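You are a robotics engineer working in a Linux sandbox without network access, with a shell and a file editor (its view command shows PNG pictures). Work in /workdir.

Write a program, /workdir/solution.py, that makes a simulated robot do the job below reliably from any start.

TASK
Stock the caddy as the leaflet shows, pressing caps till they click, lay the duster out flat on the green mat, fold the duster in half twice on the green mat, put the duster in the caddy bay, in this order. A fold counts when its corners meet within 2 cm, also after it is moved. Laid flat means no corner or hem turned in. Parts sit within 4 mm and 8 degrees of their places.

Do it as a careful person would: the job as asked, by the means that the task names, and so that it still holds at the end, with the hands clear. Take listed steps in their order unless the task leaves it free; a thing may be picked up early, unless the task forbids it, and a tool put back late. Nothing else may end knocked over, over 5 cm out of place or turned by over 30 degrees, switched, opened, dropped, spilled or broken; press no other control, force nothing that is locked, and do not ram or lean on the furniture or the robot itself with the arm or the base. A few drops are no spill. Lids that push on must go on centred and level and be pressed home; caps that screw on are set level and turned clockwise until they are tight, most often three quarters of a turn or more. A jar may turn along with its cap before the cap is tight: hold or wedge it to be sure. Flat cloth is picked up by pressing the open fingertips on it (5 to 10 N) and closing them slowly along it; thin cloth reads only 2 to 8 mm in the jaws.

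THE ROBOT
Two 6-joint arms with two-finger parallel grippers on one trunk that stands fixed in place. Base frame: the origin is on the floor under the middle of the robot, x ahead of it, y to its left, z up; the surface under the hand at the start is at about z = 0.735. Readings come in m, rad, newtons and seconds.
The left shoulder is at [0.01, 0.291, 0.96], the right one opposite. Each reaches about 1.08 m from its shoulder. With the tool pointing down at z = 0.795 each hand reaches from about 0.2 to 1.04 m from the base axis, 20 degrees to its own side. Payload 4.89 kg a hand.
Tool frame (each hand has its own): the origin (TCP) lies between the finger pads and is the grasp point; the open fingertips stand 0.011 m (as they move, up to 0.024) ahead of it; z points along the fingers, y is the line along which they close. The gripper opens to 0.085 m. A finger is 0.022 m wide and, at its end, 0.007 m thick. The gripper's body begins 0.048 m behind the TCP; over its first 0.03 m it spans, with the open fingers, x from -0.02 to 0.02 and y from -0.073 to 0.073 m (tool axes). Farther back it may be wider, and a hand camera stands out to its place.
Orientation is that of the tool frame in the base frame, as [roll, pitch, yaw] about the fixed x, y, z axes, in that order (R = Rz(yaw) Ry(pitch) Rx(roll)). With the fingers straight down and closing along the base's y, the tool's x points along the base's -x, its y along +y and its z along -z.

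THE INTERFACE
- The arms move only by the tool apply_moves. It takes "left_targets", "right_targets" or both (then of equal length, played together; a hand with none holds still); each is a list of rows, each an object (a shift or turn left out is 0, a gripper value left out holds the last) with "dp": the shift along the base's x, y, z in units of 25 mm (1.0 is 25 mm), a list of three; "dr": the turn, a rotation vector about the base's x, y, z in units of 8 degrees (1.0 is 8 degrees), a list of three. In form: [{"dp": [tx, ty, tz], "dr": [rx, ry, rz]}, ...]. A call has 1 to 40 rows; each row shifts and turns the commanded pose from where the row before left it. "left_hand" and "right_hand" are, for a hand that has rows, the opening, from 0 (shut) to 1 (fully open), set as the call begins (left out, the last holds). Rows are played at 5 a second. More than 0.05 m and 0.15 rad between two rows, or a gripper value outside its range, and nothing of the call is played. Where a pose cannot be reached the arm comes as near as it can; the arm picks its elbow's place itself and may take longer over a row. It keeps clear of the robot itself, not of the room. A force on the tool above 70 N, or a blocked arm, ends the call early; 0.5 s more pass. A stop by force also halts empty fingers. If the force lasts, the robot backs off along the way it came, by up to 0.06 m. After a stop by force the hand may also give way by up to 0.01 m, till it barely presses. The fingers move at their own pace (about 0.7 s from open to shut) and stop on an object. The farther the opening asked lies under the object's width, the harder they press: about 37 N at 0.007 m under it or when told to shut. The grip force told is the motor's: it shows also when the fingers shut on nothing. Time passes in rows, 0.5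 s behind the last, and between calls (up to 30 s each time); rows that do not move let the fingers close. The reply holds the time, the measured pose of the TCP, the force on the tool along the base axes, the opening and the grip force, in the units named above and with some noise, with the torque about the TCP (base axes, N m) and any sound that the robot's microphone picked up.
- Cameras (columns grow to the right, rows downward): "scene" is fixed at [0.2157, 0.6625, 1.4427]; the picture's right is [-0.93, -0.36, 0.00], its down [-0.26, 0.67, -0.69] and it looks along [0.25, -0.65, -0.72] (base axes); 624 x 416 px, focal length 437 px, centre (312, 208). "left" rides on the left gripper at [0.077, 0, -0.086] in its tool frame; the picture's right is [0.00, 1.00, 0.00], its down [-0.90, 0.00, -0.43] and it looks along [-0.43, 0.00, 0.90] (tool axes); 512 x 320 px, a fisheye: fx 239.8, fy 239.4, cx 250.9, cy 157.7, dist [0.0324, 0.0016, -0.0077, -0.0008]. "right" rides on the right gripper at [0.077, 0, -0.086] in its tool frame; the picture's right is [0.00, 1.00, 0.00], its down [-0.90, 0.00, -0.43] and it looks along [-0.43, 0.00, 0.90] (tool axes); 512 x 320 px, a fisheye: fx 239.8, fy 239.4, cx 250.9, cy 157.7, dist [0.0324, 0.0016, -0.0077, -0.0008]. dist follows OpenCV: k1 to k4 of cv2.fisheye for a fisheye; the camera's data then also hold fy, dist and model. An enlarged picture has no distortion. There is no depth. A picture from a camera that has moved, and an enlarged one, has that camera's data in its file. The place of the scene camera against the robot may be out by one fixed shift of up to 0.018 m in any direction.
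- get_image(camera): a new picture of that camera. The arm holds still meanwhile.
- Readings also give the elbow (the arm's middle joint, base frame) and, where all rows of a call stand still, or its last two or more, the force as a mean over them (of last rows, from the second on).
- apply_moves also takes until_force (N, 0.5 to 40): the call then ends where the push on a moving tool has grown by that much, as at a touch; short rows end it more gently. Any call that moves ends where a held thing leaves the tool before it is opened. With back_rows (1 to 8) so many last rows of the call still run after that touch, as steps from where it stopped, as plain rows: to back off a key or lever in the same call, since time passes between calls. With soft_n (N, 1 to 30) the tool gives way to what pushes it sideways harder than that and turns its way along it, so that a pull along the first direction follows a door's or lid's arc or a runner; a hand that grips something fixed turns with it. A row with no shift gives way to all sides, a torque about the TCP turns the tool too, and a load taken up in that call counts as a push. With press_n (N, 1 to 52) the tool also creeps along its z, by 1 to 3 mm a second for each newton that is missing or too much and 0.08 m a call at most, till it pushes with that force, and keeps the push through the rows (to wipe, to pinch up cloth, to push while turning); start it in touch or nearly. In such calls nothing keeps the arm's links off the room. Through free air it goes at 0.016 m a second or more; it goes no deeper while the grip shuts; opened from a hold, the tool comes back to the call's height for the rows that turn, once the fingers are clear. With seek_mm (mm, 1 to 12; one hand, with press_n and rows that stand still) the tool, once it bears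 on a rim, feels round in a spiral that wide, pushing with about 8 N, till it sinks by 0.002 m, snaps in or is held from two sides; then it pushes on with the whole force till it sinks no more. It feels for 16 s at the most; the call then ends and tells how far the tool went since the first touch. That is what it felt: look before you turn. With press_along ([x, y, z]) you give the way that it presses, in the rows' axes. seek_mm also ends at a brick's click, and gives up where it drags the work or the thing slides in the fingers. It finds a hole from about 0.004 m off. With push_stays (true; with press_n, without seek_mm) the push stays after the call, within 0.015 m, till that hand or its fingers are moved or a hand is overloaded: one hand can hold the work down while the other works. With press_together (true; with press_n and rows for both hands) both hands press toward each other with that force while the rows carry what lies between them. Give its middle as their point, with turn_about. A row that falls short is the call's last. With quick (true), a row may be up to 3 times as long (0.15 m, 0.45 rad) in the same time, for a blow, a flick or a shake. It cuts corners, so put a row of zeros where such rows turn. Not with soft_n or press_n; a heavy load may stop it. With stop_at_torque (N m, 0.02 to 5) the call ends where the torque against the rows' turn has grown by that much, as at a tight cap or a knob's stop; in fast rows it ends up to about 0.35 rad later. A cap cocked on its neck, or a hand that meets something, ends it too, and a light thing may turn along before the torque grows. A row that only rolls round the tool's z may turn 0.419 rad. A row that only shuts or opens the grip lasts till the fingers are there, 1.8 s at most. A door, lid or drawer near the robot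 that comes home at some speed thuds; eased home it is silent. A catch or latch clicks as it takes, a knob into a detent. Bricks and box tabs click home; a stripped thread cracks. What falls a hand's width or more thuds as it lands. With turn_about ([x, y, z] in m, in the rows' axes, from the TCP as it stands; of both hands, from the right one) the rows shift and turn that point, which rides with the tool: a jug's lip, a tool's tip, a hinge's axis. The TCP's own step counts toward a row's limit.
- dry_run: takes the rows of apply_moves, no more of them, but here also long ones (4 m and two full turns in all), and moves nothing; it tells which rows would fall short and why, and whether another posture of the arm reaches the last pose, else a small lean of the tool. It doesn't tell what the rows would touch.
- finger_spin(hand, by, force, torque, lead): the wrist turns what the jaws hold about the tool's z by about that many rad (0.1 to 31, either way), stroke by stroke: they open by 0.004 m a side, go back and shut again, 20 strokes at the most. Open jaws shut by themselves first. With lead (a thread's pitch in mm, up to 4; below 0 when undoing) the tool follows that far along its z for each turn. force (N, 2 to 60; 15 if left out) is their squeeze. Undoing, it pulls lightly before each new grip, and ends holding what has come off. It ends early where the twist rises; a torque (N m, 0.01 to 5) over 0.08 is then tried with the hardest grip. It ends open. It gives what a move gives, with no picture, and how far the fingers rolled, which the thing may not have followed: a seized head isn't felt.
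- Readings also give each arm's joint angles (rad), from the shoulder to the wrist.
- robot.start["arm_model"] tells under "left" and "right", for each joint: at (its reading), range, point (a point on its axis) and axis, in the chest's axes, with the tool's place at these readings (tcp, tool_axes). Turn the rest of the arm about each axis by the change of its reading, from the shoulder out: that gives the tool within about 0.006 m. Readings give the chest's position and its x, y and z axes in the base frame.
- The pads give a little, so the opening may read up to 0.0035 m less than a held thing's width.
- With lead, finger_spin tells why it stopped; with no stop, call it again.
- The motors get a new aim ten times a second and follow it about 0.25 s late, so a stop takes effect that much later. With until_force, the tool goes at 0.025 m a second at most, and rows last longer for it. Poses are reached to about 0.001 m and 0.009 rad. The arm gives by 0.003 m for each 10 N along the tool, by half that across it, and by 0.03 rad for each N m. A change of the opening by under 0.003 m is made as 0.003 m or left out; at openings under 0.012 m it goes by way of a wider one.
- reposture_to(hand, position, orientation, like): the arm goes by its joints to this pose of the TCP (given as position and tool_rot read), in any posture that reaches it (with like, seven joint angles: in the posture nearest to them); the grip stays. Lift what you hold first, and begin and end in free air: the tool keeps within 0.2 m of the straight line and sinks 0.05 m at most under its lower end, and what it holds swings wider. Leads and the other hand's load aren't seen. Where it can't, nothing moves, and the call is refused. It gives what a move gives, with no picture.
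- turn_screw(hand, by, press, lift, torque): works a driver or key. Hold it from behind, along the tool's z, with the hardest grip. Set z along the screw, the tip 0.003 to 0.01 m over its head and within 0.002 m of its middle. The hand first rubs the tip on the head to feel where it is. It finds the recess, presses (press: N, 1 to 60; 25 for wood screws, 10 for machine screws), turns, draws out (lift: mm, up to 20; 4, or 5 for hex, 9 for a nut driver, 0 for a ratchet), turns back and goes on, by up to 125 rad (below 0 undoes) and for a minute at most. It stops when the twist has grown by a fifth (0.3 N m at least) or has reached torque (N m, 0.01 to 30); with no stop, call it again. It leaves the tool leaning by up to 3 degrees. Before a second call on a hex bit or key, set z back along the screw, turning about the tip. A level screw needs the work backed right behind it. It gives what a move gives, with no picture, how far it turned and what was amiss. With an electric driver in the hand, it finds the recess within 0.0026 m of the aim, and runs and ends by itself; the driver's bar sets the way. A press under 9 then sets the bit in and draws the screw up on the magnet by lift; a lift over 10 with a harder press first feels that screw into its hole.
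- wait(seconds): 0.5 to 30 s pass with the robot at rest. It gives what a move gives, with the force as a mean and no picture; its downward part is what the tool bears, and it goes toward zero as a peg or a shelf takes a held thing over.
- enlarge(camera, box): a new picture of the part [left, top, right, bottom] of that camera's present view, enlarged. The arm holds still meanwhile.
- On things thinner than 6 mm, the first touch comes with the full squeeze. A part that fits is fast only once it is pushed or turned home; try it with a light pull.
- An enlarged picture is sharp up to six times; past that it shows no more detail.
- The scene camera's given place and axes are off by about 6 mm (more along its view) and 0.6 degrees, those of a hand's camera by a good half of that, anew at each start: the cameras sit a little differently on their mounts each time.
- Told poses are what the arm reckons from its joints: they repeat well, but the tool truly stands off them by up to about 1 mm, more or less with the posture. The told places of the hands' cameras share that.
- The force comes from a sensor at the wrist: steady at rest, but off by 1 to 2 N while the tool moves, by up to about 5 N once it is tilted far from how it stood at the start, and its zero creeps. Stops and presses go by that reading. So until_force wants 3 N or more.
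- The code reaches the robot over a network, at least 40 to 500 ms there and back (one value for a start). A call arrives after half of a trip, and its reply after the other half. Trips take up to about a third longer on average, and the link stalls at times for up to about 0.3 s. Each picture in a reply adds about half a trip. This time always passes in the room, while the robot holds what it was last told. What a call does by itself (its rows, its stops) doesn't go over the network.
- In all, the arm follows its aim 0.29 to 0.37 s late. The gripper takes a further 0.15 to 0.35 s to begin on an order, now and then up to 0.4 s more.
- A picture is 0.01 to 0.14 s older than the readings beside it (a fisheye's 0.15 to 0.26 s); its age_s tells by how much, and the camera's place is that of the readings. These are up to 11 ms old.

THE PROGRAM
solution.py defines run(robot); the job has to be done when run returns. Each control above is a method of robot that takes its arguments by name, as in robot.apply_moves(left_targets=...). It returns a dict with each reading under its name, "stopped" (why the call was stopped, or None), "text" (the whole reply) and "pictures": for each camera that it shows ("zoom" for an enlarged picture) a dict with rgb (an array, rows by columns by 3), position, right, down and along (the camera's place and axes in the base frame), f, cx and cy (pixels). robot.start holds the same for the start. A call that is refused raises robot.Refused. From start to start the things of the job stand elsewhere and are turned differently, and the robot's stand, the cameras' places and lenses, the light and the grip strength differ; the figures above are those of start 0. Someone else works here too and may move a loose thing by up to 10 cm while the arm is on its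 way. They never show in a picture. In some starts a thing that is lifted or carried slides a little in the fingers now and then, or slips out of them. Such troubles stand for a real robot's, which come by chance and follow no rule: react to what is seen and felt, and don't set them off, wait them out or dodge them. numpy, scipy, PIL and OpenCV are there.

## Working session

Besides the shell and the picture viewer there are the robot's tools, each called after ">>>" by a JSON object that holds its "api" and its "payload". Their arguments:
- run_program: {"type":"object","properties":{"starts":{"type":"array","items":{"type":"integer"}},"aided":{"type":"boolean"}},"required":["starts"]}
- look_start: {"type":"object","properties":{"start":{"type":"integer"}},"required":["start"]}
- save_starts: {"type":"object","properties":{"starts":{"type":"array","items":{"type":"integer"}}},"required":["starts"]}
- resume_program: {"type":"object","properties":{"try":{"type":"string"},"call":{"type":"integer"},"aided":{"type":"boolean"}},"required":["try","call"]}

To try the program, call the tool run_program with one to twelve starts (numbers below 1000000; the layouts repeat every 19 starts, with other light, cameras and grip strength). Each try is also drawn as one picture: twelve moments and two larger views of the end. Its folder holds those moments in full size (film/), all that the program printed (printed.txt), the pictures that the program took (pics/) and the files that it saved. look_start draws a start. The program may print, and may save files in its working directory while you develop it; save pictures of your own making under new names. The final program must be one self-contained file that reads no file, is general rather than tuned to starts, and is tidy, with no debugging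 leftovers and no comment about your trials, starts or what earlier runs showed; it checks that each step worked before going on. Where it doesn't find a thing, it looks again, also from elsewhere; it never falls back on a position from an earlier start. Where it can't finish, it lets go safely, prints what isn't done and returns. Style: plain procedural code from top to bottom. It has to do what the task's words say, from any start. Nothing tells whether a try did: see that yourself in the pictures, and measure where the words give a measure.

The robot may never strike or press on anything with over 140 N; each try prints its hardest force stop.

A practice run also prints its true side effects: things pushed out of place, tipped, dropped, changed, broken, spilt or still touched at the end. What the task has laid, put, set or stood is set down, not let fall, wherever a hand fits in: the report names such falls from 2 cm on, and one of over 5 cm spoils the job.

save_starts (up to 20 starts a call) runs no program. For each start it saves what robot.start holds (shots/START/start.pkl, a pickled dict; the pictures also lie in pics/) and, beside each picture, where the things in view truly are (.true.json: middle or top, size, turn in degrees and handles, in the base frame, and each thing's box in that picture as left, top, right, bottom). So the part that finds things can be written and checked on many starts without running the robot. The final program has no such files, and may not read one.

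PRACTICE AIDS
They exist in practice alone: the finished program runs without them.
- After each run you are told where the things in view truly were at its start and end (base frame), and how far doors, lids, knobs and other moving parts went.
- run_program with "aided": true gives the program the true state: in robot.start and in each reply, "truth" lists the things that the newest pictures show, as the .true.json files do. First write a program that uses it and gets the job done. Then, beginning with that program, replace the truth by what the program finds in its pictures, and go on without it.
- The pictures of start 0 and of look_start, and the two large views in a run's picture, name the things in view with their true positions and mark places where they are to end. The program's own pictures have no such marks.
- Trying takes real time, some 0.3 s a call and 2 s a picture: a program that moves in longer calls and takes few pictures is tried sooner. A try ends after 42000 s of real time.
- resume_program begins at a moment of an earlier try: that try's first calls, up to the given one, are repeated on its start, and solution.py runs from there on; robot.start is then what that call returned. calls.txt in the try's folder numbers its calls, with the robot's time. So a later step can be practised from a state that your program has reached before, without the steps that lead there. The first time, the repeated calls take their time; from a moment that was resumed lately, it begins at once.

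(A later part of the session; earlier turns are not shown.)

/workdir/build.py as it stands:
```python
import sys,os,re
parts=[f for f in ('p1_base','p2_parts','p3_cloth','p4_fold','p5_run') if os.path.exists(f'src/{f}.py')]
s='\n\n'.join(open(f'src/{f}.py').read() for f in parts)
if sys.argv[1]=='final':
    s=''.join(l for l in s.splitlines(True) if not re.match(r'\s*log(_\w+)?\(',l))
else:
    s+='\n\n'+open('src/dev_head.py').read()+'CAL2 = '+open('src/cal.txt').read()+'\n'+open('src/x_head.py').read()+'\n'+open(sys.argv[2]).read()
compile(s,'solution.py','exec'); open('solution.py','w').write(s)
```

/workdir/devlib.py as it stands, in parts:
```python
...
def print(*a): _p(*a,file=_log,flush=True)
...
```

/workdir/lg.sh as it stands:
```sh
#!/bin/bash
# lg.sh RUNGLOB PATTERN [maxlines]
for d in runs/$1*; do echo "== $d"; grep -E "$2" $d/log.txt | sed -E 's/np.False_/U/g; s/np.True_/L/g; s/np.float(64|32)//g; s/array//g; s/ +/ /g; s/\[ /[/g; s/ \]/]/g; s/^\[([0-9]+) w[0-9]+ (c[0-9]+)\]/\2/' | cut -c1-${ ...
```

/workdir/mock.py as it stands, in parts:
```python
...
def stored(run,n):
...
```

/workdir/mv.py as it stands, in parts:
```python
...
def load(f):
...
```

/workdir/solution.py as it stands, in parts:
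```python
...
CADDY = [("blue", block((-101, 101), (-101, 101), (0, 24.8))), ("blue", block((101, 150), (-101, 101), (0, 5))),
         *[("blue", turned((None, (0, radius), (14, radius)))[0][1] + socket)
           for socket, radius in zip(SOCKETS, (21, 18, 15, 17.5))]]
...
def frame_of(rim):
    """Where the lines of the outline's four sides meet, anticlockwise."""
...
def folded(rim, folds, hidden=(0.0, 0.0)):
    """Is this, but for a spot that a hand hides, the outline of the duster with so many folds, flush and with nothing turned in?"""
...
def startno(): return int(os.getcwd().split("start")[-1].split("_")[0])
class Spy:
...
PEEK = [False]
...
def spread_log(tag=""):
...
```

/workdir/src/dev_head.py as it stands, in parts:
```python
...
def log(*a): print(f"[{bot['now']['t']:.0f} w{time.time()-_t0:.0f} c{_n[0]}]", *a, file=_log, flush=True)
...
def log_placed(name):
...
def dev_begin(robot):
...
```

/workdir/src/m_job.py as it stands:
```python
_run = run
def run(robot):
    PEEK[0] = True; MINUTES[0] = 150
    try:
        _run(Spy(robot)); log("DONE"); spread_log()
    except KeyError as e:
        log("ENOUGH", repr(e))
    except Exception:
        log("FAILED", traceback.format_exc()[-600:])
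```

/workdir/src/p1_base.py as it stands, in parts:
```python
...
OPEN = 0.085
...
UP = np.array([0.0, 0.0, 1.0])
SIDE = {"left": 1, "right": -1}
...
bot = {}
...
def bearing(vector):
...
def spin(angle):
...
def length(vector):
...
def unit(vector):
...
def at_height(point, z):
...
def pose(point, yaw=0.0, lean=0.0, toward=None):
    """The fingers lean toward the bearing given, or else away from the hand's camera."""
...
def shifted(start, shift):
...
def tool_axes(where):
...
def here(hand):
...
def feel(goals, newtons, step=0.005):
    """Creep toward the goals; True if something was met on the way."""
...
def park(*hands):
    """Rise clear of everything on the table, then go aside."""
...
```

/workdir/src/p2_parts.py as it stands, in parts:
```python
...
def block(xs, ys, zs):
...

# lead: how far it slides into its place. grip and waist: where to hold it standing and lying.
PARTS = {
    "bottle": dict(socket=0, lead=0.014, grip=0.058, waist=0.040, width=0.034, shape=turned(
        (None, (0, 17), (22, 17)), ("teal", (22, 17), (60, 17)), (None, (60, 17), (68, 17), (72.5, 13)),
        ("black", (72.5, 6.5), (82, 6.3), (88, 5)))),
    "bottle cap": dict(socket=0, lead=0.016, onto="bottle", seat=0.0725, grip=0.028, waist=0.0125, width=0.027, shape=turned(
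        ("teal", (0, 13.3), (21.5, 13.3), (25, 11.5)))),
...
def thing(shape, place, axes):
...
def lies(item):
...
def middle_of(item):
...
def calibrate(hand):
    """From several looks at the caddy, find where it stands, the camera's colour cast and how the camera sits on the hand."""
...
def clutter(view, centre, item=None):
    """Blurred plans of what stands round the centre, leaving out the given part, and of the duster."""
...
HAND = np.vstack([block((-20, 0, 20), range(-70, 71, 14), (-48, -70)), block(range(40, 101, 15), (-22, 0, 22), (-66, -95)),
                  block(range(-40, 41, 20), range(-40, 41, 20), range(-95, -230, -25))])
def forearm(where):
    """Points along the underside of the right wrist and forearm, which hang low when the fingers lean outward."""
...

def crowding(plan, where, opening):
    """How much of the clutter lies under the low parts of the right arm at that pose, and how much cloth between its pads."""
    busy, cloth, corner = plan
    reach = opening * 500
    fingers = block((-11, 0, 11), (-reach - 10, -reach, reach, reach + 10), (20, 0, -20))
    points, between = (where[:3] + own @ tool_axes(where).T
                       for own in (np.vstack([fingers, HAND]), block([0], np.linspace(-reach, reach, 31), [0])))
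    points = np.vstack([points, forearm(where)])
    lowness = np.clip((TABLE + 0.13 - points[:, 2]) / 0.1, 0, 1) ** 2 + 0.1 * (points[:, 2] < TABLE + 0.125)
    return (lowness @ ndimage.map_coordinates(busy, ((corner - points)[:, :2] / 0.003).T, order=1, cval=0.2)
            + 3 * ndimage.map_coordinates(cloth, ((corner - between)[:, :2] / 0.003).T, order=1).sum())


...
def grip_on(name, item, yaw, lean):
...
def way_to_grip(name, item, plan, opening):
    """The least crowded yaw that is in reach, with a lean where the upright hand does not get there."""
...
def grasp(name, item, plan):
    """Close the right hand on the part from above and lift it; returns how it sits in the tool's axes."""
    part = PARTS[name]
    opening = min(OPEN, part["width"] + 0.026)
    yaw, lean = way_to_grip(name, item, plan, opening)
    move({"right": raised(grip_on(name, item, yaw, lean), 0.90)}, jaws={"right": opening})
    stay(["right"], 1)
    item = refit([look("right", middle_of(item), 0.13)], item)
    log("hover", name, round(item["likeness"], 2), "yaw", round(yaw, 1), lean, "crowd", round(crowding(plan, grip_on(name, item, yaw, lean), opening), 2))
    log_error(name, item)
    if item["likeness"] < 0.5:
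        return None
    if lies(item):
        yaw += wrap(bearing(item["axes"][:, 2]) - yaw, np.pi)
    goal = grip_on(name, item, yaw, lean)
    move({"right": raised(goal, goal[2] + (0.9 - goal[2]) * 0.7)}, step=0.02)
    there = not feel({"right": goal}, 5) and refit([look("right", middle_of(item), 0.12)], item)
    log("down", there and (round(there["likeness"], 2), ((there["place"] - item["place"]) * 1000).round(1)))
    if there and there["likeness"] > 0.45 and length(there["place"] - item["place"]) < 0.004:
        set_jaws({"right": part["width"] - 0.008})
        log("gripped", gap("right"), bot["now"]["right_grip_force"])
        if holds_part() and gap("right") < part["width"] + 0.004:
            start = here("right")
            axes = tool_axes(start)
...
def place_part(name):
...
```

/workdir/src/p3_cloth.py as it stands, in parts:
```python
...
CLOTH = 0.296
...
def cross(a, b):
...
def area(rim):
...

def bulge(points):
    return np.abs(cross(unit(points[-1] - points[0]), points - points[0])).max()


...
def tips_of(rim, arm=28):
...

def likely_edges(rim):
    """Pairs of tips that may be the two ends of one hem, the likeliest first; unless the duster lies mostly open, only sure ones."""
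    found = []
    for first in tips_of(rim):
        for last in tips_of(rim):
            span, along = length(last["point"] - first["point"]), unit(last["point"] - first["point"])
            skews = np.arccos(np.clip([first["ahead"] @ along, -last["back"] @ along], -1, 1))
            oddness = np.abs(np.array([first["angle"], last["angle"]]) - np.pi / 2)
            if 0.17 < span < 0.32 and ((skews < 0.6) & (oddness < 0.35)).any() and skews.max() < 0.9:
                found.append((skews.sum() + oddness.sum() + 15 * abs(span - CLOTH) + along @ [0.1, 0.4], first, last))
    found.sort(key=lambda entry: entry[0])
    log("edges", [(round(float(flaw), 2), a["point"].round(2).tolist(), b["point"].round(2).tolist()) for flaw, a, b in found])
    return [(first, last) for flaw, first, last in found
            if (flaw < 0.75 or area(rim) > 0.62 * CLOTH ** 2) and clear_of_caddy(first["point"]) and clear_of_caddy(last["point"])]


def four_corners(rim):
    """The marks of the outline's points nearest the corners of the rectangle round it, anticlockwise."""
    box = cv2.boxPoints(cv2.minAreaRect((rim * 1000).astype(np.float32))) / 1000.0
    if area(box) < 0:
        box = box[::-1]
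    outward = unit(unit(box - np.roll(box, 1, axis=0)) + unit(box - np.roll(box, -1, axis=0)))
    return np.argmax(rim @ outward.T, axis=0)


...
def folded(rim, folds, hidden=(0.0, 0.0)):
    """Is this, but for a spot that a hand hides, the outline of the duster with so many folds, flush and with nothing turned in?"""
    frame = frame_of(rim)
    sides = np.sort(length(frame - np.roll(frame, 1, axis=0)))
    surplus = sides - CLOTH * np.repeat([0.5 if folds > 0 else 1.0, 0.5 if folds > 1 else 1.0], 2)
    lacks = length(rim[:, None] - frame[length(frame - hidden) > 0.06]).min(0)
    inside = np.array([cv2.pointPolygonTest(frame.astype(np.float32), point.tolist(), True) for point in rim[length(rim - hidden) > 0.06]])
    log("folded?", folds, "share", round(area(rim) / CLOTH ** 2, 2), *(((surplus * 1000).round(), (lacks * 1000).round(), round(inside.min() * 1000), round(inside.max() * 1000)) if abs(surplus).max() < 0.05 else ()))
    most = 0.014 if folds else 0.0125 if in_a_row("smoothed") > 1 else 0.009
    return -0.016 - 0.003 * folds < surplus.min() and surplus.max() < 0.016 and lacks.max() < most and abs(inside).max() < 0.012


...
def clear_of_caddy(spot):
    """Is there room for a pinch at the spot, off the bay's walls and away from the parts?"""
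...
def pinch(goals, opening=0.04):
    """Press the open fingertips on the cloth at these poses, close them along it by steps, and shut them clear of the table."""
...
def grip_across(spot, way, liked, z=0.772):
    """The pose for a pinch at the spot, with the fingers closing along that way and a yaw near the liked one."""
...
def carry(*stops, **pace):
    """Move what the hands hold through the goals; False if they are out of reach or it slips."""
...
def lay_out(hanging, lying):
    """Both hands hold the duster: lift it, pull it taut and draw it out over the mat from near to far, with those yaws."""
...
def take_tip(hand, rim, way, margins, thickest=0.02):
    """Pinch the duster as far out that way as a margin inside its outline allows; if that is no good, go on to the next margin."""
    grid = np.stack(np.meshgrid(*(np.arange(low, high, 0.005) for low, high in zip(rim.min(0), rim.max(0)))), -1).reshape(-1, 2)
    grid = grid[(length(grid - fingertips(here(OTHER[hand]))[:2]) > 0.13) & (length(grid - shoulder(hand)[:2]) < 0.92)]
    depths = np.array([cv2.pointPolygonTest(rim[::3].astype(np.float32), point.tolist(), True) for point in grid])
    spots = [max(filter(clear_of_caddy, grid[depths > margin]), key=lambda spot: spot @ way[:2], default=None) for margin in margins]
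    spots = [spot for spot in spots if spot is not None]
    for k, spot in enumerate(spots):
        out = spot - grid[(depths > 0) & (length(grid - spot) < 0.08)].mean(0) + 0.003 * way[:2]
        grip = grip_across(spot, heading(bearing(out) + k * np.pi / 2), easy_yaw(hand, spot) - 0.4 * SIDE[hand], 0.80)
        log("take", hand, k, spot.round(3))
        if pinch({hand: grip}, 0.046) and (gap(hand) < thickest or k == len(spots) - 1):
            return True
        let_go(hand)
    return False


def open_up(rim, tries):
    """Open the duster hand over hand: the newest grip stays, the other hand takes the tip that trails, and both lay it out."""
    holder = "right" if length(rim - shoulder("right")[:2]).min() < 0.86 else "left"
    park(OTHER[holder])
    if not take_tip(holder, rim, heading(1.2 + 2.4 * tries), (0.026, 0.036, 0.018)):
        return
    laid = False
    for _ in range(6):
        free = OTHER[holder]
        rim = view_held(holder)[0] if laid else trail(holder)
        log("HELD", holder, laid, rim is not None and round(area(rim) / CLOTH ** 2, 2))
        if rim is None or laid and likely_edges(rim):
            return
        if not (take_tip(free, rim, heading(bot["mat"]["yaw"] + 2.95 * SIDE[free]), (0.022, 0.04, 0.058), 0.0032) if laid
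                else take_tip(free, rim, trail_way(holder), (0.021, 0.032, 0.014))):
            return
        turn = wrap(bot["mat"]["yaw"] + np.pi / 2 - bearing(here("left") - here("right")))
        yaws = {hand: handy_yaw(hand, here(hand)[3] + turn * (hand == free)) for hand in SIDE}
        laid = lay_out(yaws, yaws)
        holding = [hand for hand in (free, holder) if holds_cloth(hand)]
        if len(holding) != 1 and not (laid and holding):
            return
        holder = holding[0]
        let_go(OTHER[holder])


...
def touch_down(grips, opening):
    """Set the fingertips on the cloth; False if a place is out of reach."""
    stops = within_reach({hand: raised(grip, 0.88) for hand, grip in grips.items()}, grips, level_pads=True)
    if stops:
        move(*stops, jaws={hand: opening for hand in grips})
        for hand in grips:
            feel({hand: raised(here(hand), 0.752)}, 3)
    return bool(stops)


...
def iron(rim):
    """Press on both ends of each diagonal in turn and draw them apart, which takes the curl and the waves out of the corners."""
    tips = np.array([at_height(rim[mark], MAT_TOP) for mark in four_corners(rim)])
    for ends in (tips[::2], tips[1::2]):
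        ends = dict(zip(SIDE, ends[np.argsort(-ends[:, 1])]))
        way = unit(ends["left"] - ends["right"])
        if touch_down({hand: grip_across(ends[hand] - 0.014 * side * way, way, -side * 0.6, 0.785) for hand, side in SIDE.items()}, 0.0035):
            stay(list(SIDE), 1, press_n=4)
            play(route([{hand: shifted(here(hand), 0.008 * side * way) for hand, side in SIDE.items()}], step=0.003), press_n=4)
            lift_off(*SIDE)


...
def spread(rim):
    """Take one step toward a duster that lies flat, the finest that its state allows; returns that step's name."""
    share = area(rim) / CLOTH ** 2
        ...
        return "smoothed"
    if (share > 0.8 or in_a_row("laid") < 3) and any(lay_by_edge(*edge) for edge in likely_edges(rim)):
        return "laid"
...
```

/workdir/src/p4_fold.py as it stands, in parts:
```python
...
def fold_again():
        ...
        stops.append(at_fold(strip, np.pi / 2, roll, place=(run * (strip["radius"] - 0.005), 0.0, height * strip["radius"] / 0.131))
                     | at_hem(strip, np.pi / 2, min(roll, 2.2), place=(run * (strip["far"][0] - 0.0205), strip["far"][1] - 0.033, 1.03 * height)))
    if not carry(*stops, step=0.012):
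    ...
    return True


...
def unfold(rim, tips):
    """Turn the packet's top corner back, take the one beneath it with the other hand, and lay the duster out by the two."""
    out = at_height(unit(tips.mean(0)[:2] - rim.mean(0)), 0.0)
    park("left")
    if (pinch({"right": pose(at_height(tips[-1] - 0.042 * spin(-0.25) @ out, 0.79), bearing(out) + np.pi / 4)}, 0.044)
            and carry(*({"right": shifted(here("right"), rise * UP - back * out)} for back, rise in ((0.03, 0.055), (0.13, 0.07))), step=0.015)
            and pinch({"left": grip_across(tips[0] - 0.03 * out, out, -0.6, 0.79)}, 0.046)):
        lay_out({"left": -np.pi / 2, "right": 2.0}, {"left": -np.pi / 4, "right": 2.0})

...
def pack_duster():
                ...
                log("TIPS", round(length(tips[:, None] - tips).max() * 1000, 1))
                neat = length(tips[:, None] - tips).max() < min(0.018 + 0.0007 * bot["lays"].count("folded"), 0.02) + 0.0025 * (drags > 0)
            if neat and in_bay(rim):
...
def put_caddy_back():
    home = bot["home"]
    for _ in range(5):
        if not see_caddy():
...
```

View /workdir/v/b.png

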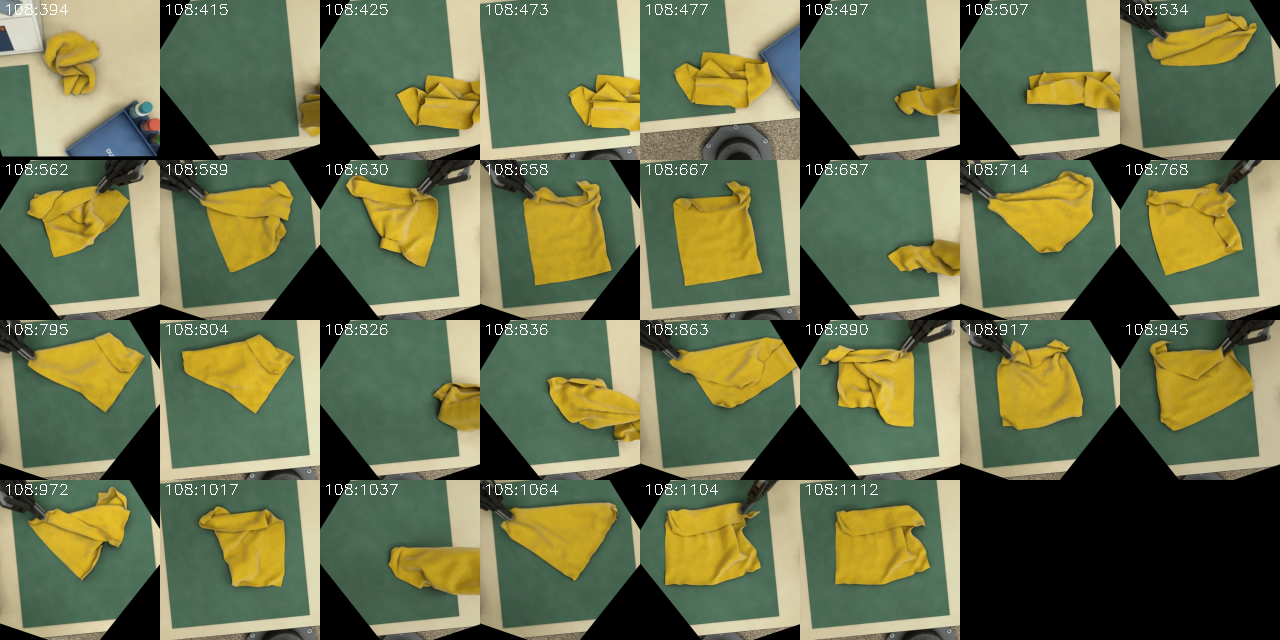

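```bash
cd /workdir && cat ed.py && mkdir -p old && cp src/p2_parts.py old/p2_089.py && cp src/p3_cloth.py old/p3_089.py && cp src/p4_fold.py old/p4_089.py && python3 - <<'E'
def rep(f,a,b):
    s=open(f).read(); assert s.count(a)==1,(s.count(a),a); open(f,'w').write(s.replace(a,b))
P2,P3,P4='src/p2_parts.py','src/p3_cloth.py','src/p4_fold.py'
s=open(P3).read()
a=s.index('def likely_edges'); b=s.index('def four_corners')
s=s[:a]+'''def likely_edges(rim, width):
    """Pairs of tips that may be the two ends of one hem, the likeliest first.

    Unless the duster lies mostly open, they have to be sure ones, or near ones with cloth of that width behind them."""
    found, share = [], area(rim) / CLOTH ** 2
    tips = [tip for tip in tips_of(rim) if clear_of_caddy(tip["point"])]
    for first in tips:
        for last in tips:
            span, along = length(last["point"] - first["point"]), unit(last["point"] - first["point"])
            skews = np.arccos(np.clip([first["ahead"] @ along, -last["back"] @ along], -1, 1))
            oddness = np.abs(np.array([first["angle"], last["angle"]]) - np.pi / 2)
            if 0.17 < span < 0.32 and ((skews < 0.6) & (oddness < 0.35)).any() and skews.max() < 0.9:
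                flaw = skews.sum() + oddness.sum() + 15 * abs(span - CLOTH) + along @ [0.1, 0.4]
                behind = first["point"] + np.outer([span - width, span + width], along / 2) + 0.15 * along[::-1] * [-1, 1]
                backed = share > 0.42 and span > 0.21 and along[1] < 0 and depth_in(rim, behind).min() > 0
                if flaw < 0.75 or share > 0.62 or backed:
                    found.append((flaw, first, last))
    log("edges", [(round(float(flaw), 2), a["point"].round(2).tolist(), b["point"].round(2).tolist()) for flaw, a, b in found])
    return [(first, last) for _, first, last in sorted(found, key=lambda entry: entry[0])]


'''+s[b:]
open(P3,'w').write(s)
rep(P3,'''def bulge(points):
    return np.abs(cross(unit(points[-1] - points[0]), points - points[0])).max()
''','''def depth_in(rim, points):
    return np.array([cv2.pointPolygonTest(rim.astype(np.float32), point.tolist(), True) for point in points])
''')
rep(P3,'''np.array([cv2.pointPolygonTest(frame.astype(np.float32), point.tolist(), True) for point in rim[length(rim - hidden) > 0.06]])''','''depth_in(frame, rim[length(rim - hidden) > 0.06])''')
rep(P3,'''np.array([cv2.pointPolygonTest(rim[::3].astype(np.float32), point.tolist(), True) for point in grid])''','''depth_in(rim[::3], grid)''')
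rep(P3,'laid and likely_edges(rim):','laid and likely_edges(rim, 0.12):')
rep(P3,'for edge in likely_edges(rim)):','for edge in likely_edges(rim, 0.05)):')
rep(P3,'''        for hand in grips:
            feel(''','''        for hand in sorted(grips, reverse=True):
            feel(''')
rep(P4,'ends[hand] - 0.014 * side * way, way, -side * 0.6, 0.785) for hand, side in SIDE.items()}, 0.0035)','ends[hand] - 0.019 * side * way, way, -side * 0.6, 0.785) for hand, side in SIDE.items()}, 0.014)')
rep(P4,'''    home = bot["home"]
''','''    park("left")
    home = bot["home"]
''')
rep(P4,'''< min(0.018 + 0.0007 * bot["lays"].count("folded"), 0.02) + 0.0025 * (drags > 0)''','''< (0.0215 if drags else 0.0205)''')
rep(P4,'''    if (pinch({"right": pose(at_height(tips[-1] - 0.042 * spin(-0.25) @ out, 0.79), bearing(out) + np.pi / 4)}, 0.044)
            and carry(*({"right": shifted(here("right"), rise * UP - back * out)} for back, rise in ((0.03, 0.055), (0.13, 0.07))), step=0.015)
            and pinch({"left": grip_across(tips[0] - 0.03 * out, out, -0.6, 0.79)}, 0.046)):
        lay_out({"left": -np.pi / 2, "right": 2.0}, {"left": -np.pi / 4, "right": 2.0})''',
'''    spot, yaw = tips[-1] - 0.042 * spin(-0.25) @ out, bearing(out) - np.pi / 4
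    if (pinch({"right": pose(at_height(spot, 0.79), yaw - np.pi / 2)}, 0.044)
            and carry({"right": pose(at_height(spot - 0.03 * out, 0.82), yaw - 1.2)},
                      {"right": pose(at_height(spot - 0.13 * out, 0.835), yaw + 0.5)}, step=0.015)
            and pinch({"left": grip_across(tips[0] - 0.03 * out, out, -0.6, 0.79)}, 0.046)):
        lay_out({"left": -np.pi / 2, "right": np.pi / 2}, {"left": -np.pi / 4, "right": np.pi / 2})''')
E
grep -n "bulge" src/*.py | head
```

```text
def sub(s,a,b,new):
    i=s.index(a); j=s.index(b,i) if b else len(s); return s[:i]+new+s[j:]
def rep(s,a,b):
    assert s.count(a)==1,(a,s.count(a)); return s.replace(a,b)
src/old_air.py:51:def bulge(points):
src/old_air.py:63:            if not 0.255 < span < 0.315 or len(edge) > 345 or bulge(edge) > 0.022:
src/old_air.py:69:                found.append((skew + 10 * bulge(edge) + 8 * abs(span - CLOTH), first, last))
src/old_air.py:86:    log("flat?", round(area(rim) / CLOTH ** 2, 3), np.round(spans, 3), np.round([bulge(e) for e in edges], 3))
src/old_air.py:88:            and max(bulge(edge) for edge in edges) < 0.014)Traceback (most recent call last):
  File "<stdin>", line 41, in <module>
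  File "<stdin>", line 2, in rep
AssertionError: (0, 'ends[hand] - 0.014 * side * way, way, -side * 0.6, 0.785) for hand, side in SIDE.items()}, 0.0035)')
```

```bash
cd /workdir && python3 - <<'E'
def rep(f,a,b):
    s=open(f).read(); assert s.count(a)==1,(s.count(a),a); open(f,'w').write(s.replace(a,b))
P2,P3,P4='src/p2_parts.py','src/p3_cloth.py','src/p4_fold.py'
rep(P3,'ends[hand] - 0.014 * side * way, way, -side * 0.6, 0.785) for hand, side in SIDE.items()}, 0.0035)','ends[hand] - 0.019 * side * way, way, -side * 0.6, 0.785) for hand, side in SIDE.items()}, 0.014)')
rep(P4,'''    home = bot["home"]
''','''    park("left")
    home = bot["home"]
''')
rep(P4,'''< min(0.018 + 0.0007 * bot["lays"].count("folded"), 0.02) + 0.0025 * (drags > 0)''','''< (0.0215 if drags else 0.0205)''')
rep(P4,'''    if (pinch({"right": pose(at_height(tips[-1] - 0.042 * spin(-0.25) @ out, 0.79), bearing(out) + np.pi / 4)}, 0.044)
            and carry(*({"right": shifted(here("right"), rise * UP - back * out)} for back, rise in ((0.03, 0.055), (0.13, 0.07))), step=0.015)
            and pinch({"left": grip_across(tips[0] - 0.03 * out, out, -0.6, 0.79)}, 0.046)):
        lay_out({"left": -np.pi / 2, "right": 2.0}, {"left": -np.pi / 4, "right": 2.0})''',
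'''    spot, yaw = tips[-1] - 0.042 * spin(-0.25) @ out, bearing(out) - np.pi / 4
    if (pinch({"right": pose(at_height(spot, 0.79), yaw - np.pi / 2)}, 0.044)
            and carry({"right": pose(at_height(spot - 0.03 * out, 0.82), yaw - 1.2)},
                      {"right": pose(at_height(spot - 0.13 * out, 0.835), yaw + 0.5)}, step=0.015)
            and pinch({"left": grip_across(tips[0] - 0.03 * out, out, -0.6, 0.79)}, 0.046)):
        lay_out({"left": -np.pi / 2, "right": np.pi / 2}, {"left": -np.pi / 4, "right": np.pi / 2})''')
rep(P2,'''def crowding(plan, where, opening):
    """How much of the clutter lies under the low parts of the right arm at that pose, and how much cloth between its pads."""
    busy, cloth, corner = plan
    reach = opening * 500
    fingers = block((-11, 0, 11), (-reach - 10, -reach, reach, reach + 10), (20, 0, -20))
    points, between = (where[:3] + own @ tool_axes(where).T
                       for own in (np.vstack([fingers, HAND]), block([0], np.linspace(-reach, reach, 31), [0])))
    points = np.vstack([points, forearm(where)])
''','''def cloth_between(plan, where, opening):
    _, cloth, corner = plan
    between = where[:3] + np.outer(np.linspace(-opening, opening, 31) / 2, tool_axes(where)[:, 1])
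    return ndimage.map_coordinates(cloth, ((corner - between)[:, :2] / 0.003).T, order=1).sum()


def crowding(plan, where, opening):
    """How much of the clutter lies under the low parts of the right arm at that pose, and how much cloth between its pads."""
    busy, _, corner = plan
    reach = opening * 500
    fingers = block((-11, 0, 11), (-reach - 10, -reach, reach, reach + 10), (20, 0, -20))
    points = np.vstack([where[:3] + np.vstack([fingers, HAND]) @ tool_axes(where).T, forearm(where)])
''')
rep(P2,'''    return (lowness @ ndimage.map_coordinates(busy, ((corner - points)[:, :2] / 0.003).T, order=1, cval=0.2)
            + 3 * ndimage.map_coordinates(cloth, ((corner - between)[:, :2] / 0.003).T, order=1).sum())''',
'''    under = ndimage.map_coordinates(busy, ((corner - points)[:, :2] / 0.003).T, order=1, cval=0.2)
    return lowness @ under + 3 * cloth_between(plan, where, opening)''')
rep(P2,'''    opening = min(OPEN, part["width"] + 0.026)
    yaw, lean = way_to_grip(name, item, plan, opening)
''','''    opening, higher = min(OPEN, part["width"] + 0.026), 0.0
    yaw, lean = way_to_grip(name, item, plan, opening)
    log("cloth", cloth_between(plan, grip_on(name, item, yaw, lean), opening).round(1))
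    if cloth_between(plan, grip_on(name, item, yaw, lean), opening) > 1 and not lies(item):
        opening, higher = part["width"] + 0.009, part.get("spare", 0.0)
''')
rep(P2,'''    goal = grip_on(name, item, yaw, lean)
''','''    goal = shifted(grip_on(name, item, yaw, lean), higher * UP)
''')
rep(P2,'''where to hold it standing and lying.
''','''where to hold it standing and lying.
# spare: how much higher it can be held to keep the duster out of the grip.
''')
rep(P2,'grip=0.058, waist=0.040,','grip=0.058, spare=0.017, waist=0.040,')
E
cat mock.py; python3 build.py dev src/m_job.py; cat > t1.py <<'E'
exec(open('/workdir/mock.py').read())
for r in ('089_start99','066_start61','057_start42'):
    v=stored(r,70); v=v[0] if isinstance(v,tuple) else v
    it=thing(PARTS['bottle']['shape'],[0.686,-0.258,0.735],np.eye(3))
    plan=clutter(v,middle_of(it),it)
    print(r,[round(float(cloth_between(plan,grip_on('bottle',it,y,0),0.06)),1) for y in np.arange(0.9,2.3,0.2)])
E
python3 t1.py 2>&1 | tail -5; cat src/m_stock.py
```

```text
# flow check of solution.py with a stub robot (no physics)
import os,sys,pickle,numpy as np,cv2
os.makedirs('/tmp/mk/000_start0',exist_ok=True); src=open('/workdir/solution.py').read(); os.chdir('/tmp/mk/000_start0')
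if os.path.exists('log.txt'): os.remove('log.txt')
G={}; exec(src,G); globals().update({k:v for k,v in G.items() if not k.startswith('__')})
P={h:parked(h) for h in SIDE}; W={h:0.085 for h in SIDE}; TR=[]
def _play(paths,jaws=None,**o):
    for h,p in paths.items():
        for r in rows_through(P[h],p): assert np.linalg.norm(r['dp'])*.025<=.0501 and np.linalg.norm(r['dr'])*np.radians(8)<=.1501,(h,r)
        P[h]=np.array(p[-1] if 'until_force' not in o else p[len(p)*2//3])
    for h,w in (jaws or {}).items(): W[h]=max(w,0.0024)
    TR.append((paths,jaws,o))
G.update(play=_play,here=lambda h:P[h].copy(),gap=lambda h:W[h],force=lambda h:np.zeros(3),short_hands=lambda *s:[])
bot.update(now={'t':0},lays=[],stocked=[],mat=dict(middle=np.array([.53,.2,.737]),centre=np.array([.52,.18,.737]),yaw=0.),caddy=thing(CADDY,[.45,-.24,.735],spin(-1)))
def stored(run,n):
    d=pickle.load(open(f'/workdir/runs/{run}/views/{n:03d}.pkl','rb')); d['rgb']=cv2.imdecode(d['png'],1)
    h=min(SIDE,key=lambda h:np.linalg.norm(d['now'][h+'_position']-np.array(d['position'])))
    d['colour']=d['rgb'].astype(np.float32)*d['balance'][h]; return corrected(d,d['mount'][h])
089_start99 [4.3, 3.7, 2.1, 2.2, 4.1, 5.0, 5.1]
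066_start61 [4.3, 3.7, 2.1, 2.2, 4.1, 4.8, 4.6]
057_start42 [5.3, 4.7, 2.6, 2.3, 4.1, 5.0, 5.1]
def run(robot):
    robot = begin(robot); robot.get_image(camera="scene")
    try:
        park("left", "right")
        calibrate("right")
        stock_caddy()
    except Exception:
        log(traceback.format_exc()[-600:])
```

```bash
cd /workdir && cat > src/m_bottle.py <<'E'
def run(robot):
    robot = dev_begin(robot); robot.get_image(camera="scene")
    try:
        park("left", "right")
        calibrate("right")
        place_part("bottle"); log_placed("bottle")
    except Exception:
        log(traceback.format_exc()[-600:])
E
python3 build.py dev src/m_bottle.py
```

```text
(no output)
```

>>> {"api": "run_program", "payload": {"starts": [99,61], "aided": true}}

```text
start 99: the program ran to its end; ended at 82 s after 61 calls; force stops 0; side effects: none; picture: runs/090_start99/film.png
truly, at the start (base frame, m): cleaning caddy middle [0.434, -0.035, 0.749], turned 15.0 degrees; cleaner bottle middle [0.686, -0.258, 0.779], turned 174.0 degrees; swab tube middle [0.332, -0.275, 0.77], turned -112.0 degrees; dusting brush middle [0.371, -0.35, 0.775], turned -29.0 degrees; air blower middle [0.32, -0.519, 0.787], turned 99.0 degrees; bottle cap middle [0.538, -0.222, 0.747], turned 150.0 degrees; tube cap middle [0.356, -0.423, 0.745], turned 83.0 degrees; brush cap middle [0.609, -0.357, 0.749], turned -76.0 degrees; duster middle [0.669, -0.2, 0.757], its own corners [[0.614, -0.227, 0.736], [0.59, -0.154, 0.736], [0.736, -0.223, 0.748], [0.76, -0.273, 0.748]], 20% lying open; green mat top [0.465, 0.179, 0.737], turned -89.0 degrees; caddy bay top [0.44, -0.059, 0.742], turned 15.0 degrees; short antenna middle [0.6, -0.499, 0.784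], turned 91.0 degrees; radio housing middle [0.531, -0.57, 0.795], turned -89.0 degrees; antenna holder middle [0.6, -0.499, 0.747], turned -89.0 degrees; leaflet middle [0.794, 0.158, 0.868], turned -89.0 degrees; channel knob middle [0.43, -0.522, 0.745], turned 91.0 degrees
truly, at the end (base frame, m): cleaning caddy middle [0.434, -0.035, 0.749], turned 15.0 degrees; cleaner bottle middle [0.337, 0.043, 0.788], turned 107.0 degrees; swab tube middle [0.332, -0.275, 0.77], turned -112.0 degrees; dusting brush middle [0.371, -0.35, 0.775], turned -29.0 degrees; air blower middle [0.32, -0.519, 0.787], turned 99.0 degrees; bottle cap middle [0.538, -0.222, 0.747], turned 150.0 degrees; tube cap middle [0.356, -0.423, 0.745], turned 83.0 degrees; brush cap middle [0.609, -0.357, 0.749], turned -76.0 degrees; duster middle [0.674, -0.202, 0.755], its own corners [[0.614, -0.227, 0.736], [0.589, -0.154, 0.736], [0.74, -0.219, 0.737], [0.769, -0.259, 0.744]], 22% lying open; green mat top [0.465, 0.179, 0.737], turned -89.0 degrees; caddy bay top [0.44, -0.059, 0.742], turned 15.0 degrees; red tape gun middle [0.429, 0.493, 0.764], turned 11.0 degrees; spares carton right top flap middle [0.501, 0.71, 0.74], turned to -0.0 degrees (shut 90.0, open 0.0); spares carton right wall middle [0.411, 0.708, 0.74], turned to 2.0 degrees (shut 90.0, open 0.0); spares carton back wall middle [0.411, 0.743, 0.747], turned to 178.0 degrees (shut 90.0, open 0.0); spares carton back top flap middle [0.505, 0.745, 0.747], turned to 0.0 degrees (shut 90.0, open 0.0)
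truly, parts that move: spares carton right top flap turns from 90 (shut) to 0 (open) degrees: -0 at the start, -0 to -0 on the way, -0 at the end; spares carton right wall turns from 90 (shut) to 0 (open) degrees: 2 at the start, 2 to 2 on the way, 2 at the end; spares carton back wall turns from 90 (shut) to 0 (open) degrees: 178 at the start, 178 to 178 on the way, 178 at the end; spares carton back top flap turns from 90 (shut) to 0 (open) degrees: 0 at the start, 0 to 0 on the way, 0 at the end

start 61: the program ran to its end; ended at 82 s after 61 calls; force stops 0; side effects: none; picture: runs/090_start61/film.png
truly, at the start (base frame, m): cleaning caddy middle [0.434, -0.035, 0.749], turned 15.0 degrees; cleaner bottle middle [0.686, -0.258, 0.779], turned 174.0 degrees; swab tube middle [0.332, -0.275, 0.77], turned -112.0 degrees; dusting brush middle [0.371, -0.35, 0.775], turned -29.0 degrees; air blower middle [0.32, -0.519, 0.787], turned 99.0 degrees; bottle cap middle [0.538, -0.222, 0.747], turned 150.0 degrees; tube cap middle [0.356, -0.423, 0.745], turned 83.0 degrees; brush cap middle [0.609, -0.357, 0.749], turned -76.0 degrees; duster middle [0.669, -0.2, 0.757], its own corners [[0.614, -0.227, 0.736], [0.59, -0.154, 0.736], [0.736, -0.223, 0.748], [0.76, -0.273, 0.748]], 20% lying open; green mat top [0.465, 0.179, 0.737], turned -89.0 degrees; caddy bay top [0.44, -0.059, 0.742], turned 15.0 degrees; short antenna middle [0.6, -0.499, 0.784], turned 91.0 degrees; radio housing middle [0.531, -0.57, 0.795], turned -89.0 degrees; antenna holder middle [0.6, -0.499, 0.747], turned -89.0 degrees; leaflet middle [0.794, 0.158, 0.868], turned -89.0 degrees; channel knob middle [0.43, -0.522, 0.745], turned 91.0 degrees
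truly, at the end (base frame, m): cleaning caddy middle [0.434, -0.035, 0.749], turned 15.0 degrees; cleaner bottle middle [0.337, 0.044, 0.788], turned 106.0 degrees; swab tube middle [0.332, -0.275, 0.77], turned -112.0 degrees; dusting brush middle [0.371, -0.35, 0.775], turned -29.0 degrees; bottle cap middle [0.538, -0.222, 0.747], turned 150.0 degrees; tube cap middle [0.356, -0.423, 0.745], turned 83.0 degrees; brush cap middle [0.609, -0.357, 0.749], turned -76.0 degrees; duster middle [0.674, -0.202, 0.755], its own corners [[0.614, -0.227, 0.736], [0.589, -0.154, 0.736], [0.74, -0.22, 0.737], [0.77, -0.259, 0.744]], 22% lying open; green mat top [0.465, 0.179, 0.737], turned -89.0 degrees; caddy bay top [0.44, -0.059, 0.742], turned 15.0 degrees; red tape gun middle [0.429, 0.493, 0.764], turned 11.0 degrees; spares carton right top flap middle [0.501, 0.71, 0.74], turned to -0.0 degrees (shut 90.0, open 0.0); spares carton right wall middle [0.411, 0.708, 0.74], turned to 2.0 degrees (shut 90.0, open 0.0); spares carton back wall middle [0.411, 0.743, 0.747], turned to 178.0 degrees (shut 90.0, open 0.0); spares carton back top flap middle [0.505, 0.745, 0.747], turned to 0.0 degrees (shut 90.0, open 0.0); spares carton right bottom flap middle [0.321, 0.707, 0.74], turned to -0.0 degrees (shut 90.0, open 0.0)
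truly, parts that move: spares carton right top flap turns from 90 (shut) to 0 (open) degrees: -0 at the start, -0 to -0 on the way, -0 at the end; spares carton right wall turns from 90 (shut) to 0 (open) degrees: 2 at the start, 2 to 2 on the way, 2 at the end; spares carton back wall turns from 90 (shut) to 0 (open) degrees: 178 at the start, 178 to 178 on the way, 178 at the end; spares carton back top flap turns from 90 (shut) to 0 (open) degrees: 0 at the start, 0 to 0 on the way, 0 at the end; spares carton right bottom flap turns from 90 (shut) to 0 (open) degrees: -0 at the start, -0 to -0 on the way, -0 at the end
```

```bash
cd /workdir && W=110 ./lg.sh 090 "cloth|gripped|placed|touch" ; tail -2 runs/089_start108/log.txt | cut -c1-80; python3 - <<'E'
def rep(f,a,b):
    s=open(f).read(); assert s.count(a)==1,(s.count(a),a); open(f,'w').write(s.replace(a,b))
rep('src/p4_fold.py','(strip["far"][0] - 0.0205), strip["far"][1] - 0.033','(strip["far"][0] - 0.022), strip["far"][1] - 0.031')
E
cat > src/m_job2.py <<'E'
_run = run; _tips = loose_tips
def loose_tips(rim):
    tips = _tips(rim)
    if startno() in (117, 120, 123, 132) and "unfolded" not in bot["lays"] and time.time() - _t0 < 75 * 60:
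        log("FORCED TIPS", round(length(tips[:, None] - tips).max() * 1000, 1)); tips[1] += [0.02, 0.02, 0.0]
    return tips
def run(robot):
    PEEK[0] = True; MINUTES[0] = 135
    try:
        _run(Spy(robot)); log("DONE"); spread_log()
    except KeyError as e:
        log("ENOUGH", repr(e))
    except Exception:
        log("FAILED", traceback.format_exc()[-600:])
E
python3 build.py dev src/m_job2.py; python3 -m pyflakes solution.py 2>/dev/null | head; cat > t2.py <<'E'
exec(open('/workdir/mock.py').read())
D=pickle.load(open('/workdir/edges.pkl','rb')); bot['caddy']=thing(CADDY,[.45,-.9,.735],spin(-1))
for w in (0.12,0.05,0.0):
    t=g=0
    for r,n,rim,k,op in D:
        if area(rim)/CLOTH**2>0.62 or folded(rim,1,frame_of(rim)[np.argmin(frame_of(rim)@[1,1])]): continue
        e=likely_edges(rim,w)
        if e:
            a,b=e[0]; da,db=length(k[:,:2]-a['point']),length(k[:,:2]-b['point']); i,j=da.argmin(),db.argmin()
            t+=1; g+=max(da[i],db[j])<0.045 and (i-j)%2==1
        if r=='089_start108' and n in (658,667,768,795,804,1104,1112): print(n,len(e),end='; ')
    print(w,t,g)
rim=np.array([[.52,.12],[.67,.12],[.67,.27],[.52,.27]]); tips=np.array([[.67,.27,.745]]*4)
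unfold(rim,tips); print(len(TR),P)
E
python3 t2.py 2>&1 | tail -8; grep -n "def startno" -A1 solution.py; grep -n "startno" src/*.py | cut -c1-100
```

```text
== runs/090_start61
c39 cloth 2.9
c46 gripped 0.0331 24.7
c53 touch [0.7 0. -0.2] [0.1 -0.8 3.]
c61 T placed bottle [0.2 -0.7 43.9] 1
== runs/090_start99
c39 cloth 2.5
c46 gripped 0.0329 35.2
c53 touch [0.7 -0. 0.] [0.1 -1. 3.3]
c61 T placed bottle [-0.5 -0. 44.2] 1
[1811 w9323 c1112] STAGE 0 0
[1811 w9323 c1112] ENOUGH KeyError('enough')
768 2; 795 1; 1104 1; 0.12 81 55
768 3; 795 1; 1104 1; 0.05 108 76
768 3; 795 1; 1104 1; 0.0 131 95
24 {'left': array([ 0.65449766,  0.35704705,  0.77288941, -0.78539816, -0.42      ,
       -0.42      ]), 'right': array([ 0.65449766,  0.00295295,  0.77288941,  1.57079633, -0.42      ,
        0.42      ])}
1962:def startno(): return int(os.getcwd().split("start")[-1].split("_")[0])
1963-class Spy:
src/dev_head.py:33:def startno(): return int(os.getcwd().split("start")[-1].split("_")[0])
src/m_data.py:19:            if k % 3 == startno() % 3:
src/m_job2.py:4:    if startno() in (117, 120, 123, 132) and "unfolded" not in bot["lays"] and time.
src/x_head.py:6:    mount, balance, spot, angle = CAL2.get(startno()) or CAL[startno()]
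```

```bash
cd /workdir && grep -E " c(658|66[0-9]|67[0-8]|795|80[4-9]|81[0-6]|1112)\]" runs/089_start108/log.txt | cut -c1-230; grep "\] mat" runs/089_start108/log.txt; grep -n "getcwd" -r runs/088*/log.txt | head -2; wc -l solution.py
```

```text
[988 w4030 c658]  T held 0.63 0.773 [[742, 251, 751], [525, 198, 738], [451, 371, 740], [684, 360, 741]]
[988 w4030 c658] HELD left True 0.63
[988 w4030 c658] edges [(0.77, [0.7, 0.4], [0.45, 0.37]), (0.94, [0.45, 0.37], [0.49, 0.15]), (1.19, [0.49, 0.15], [0.73, 0.34]), (1.31, [0.73, 0.34], [0.45, 0.37]), (1.58, [0.49, 0.15], [0.73, 0.19]), (2.28, [0.74, 0.24], [0.45, 
[1006 w4062 c667]  T view 0.62 0.772 [[742, 252, 751], [525, 198, 738], [451, 371, 740], [666, 367, 741]]
[1006 w4062 c667] STAGE 0 0
[1006 w4062 c667] folded? 0 share 0.62
[1006 w4062 c667] edges [(0.85, [0.45, 0.37], [0.49, 0.15]), (0.85, [0.7, 0.4], [0.45, 0.37]), (1.69, [0.49, 0.15], [0.73, 0.19]), (2.4, [0.49, 0.15], [0.74, 0.24]), (2.5, [0.74, 0.24], [0.45, 0.37]), (2.78, [0.73, 0.19], [0.7, 0.
[1009 w4066 c668] take right 0 [0.701 0.21 ]
[1026 w4150 c678] pinched ['right'] [0.0036] [0.7662]
[1238 w5733 c795]  T held 0.46 0.772 [[544, 227, 743], [664, 169, 754], [636, 248, 746], [682, 435, 738]]
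[1238 w5733 c795] HELD left True 0.46
[1238 w5733 c795] edges [(0.44, [0.68, 0.45], [0.54, 0.23]), (1.57, [0.54, 0.23], [0.7, 0.12]), (2.04, [0.7, 0.12], [0.72, 0.43]), (2.15, [0.77, 0.22], [0.68, 0.45])]
[1254 w5760 c804]  T view 0.46 0.762 [[544, 226, 743], [664, 169, 754], [636, 248, 746], [683, 435, 738]]
[1254 w5760 c804] STAGE 0 0
[1254 w5760 c804] folded? 0 share 0.45
[1254 w5760 c804] edges [(0.87, [0.72, 0.43], [0.55, 0.22]), (1.26, [0.67, 0.43], [0.55, 0.22]), (1.44, [0.71, 0.12], [0.72, 0.43]), (1.51, [0.55, 0.22], [0.71, 0.12]), (2.36, [0.77, 0.21], [0.72, 0.43])]
[1257 w5764 c805] take right 0 [0.63  0.296]
[1257 w5764 c806] DRY right hand would fall short: row 4 (row 4: joint 3 at its end (1 is at the shoulder); short by 0.01 m and 0.0 rad; another posture of the ar
[1279 w5849 c816] pinched ['right'] [0.0024] [0.7644]
[1811 w9323 c1112]  T view 0.59 0.765 [[513, 398, 743], [687, 367, 748], [678, 142, 745], [561, 128, 745]]
[1811 w9323 c1112] STAGE 0 0
[1811 w9323 c1112] ENOUGH KeyError('enough')
[34 w77 c29] mat [0.612 0.287 0.737] [415. 395.] 5.6
2060 solution.py
```

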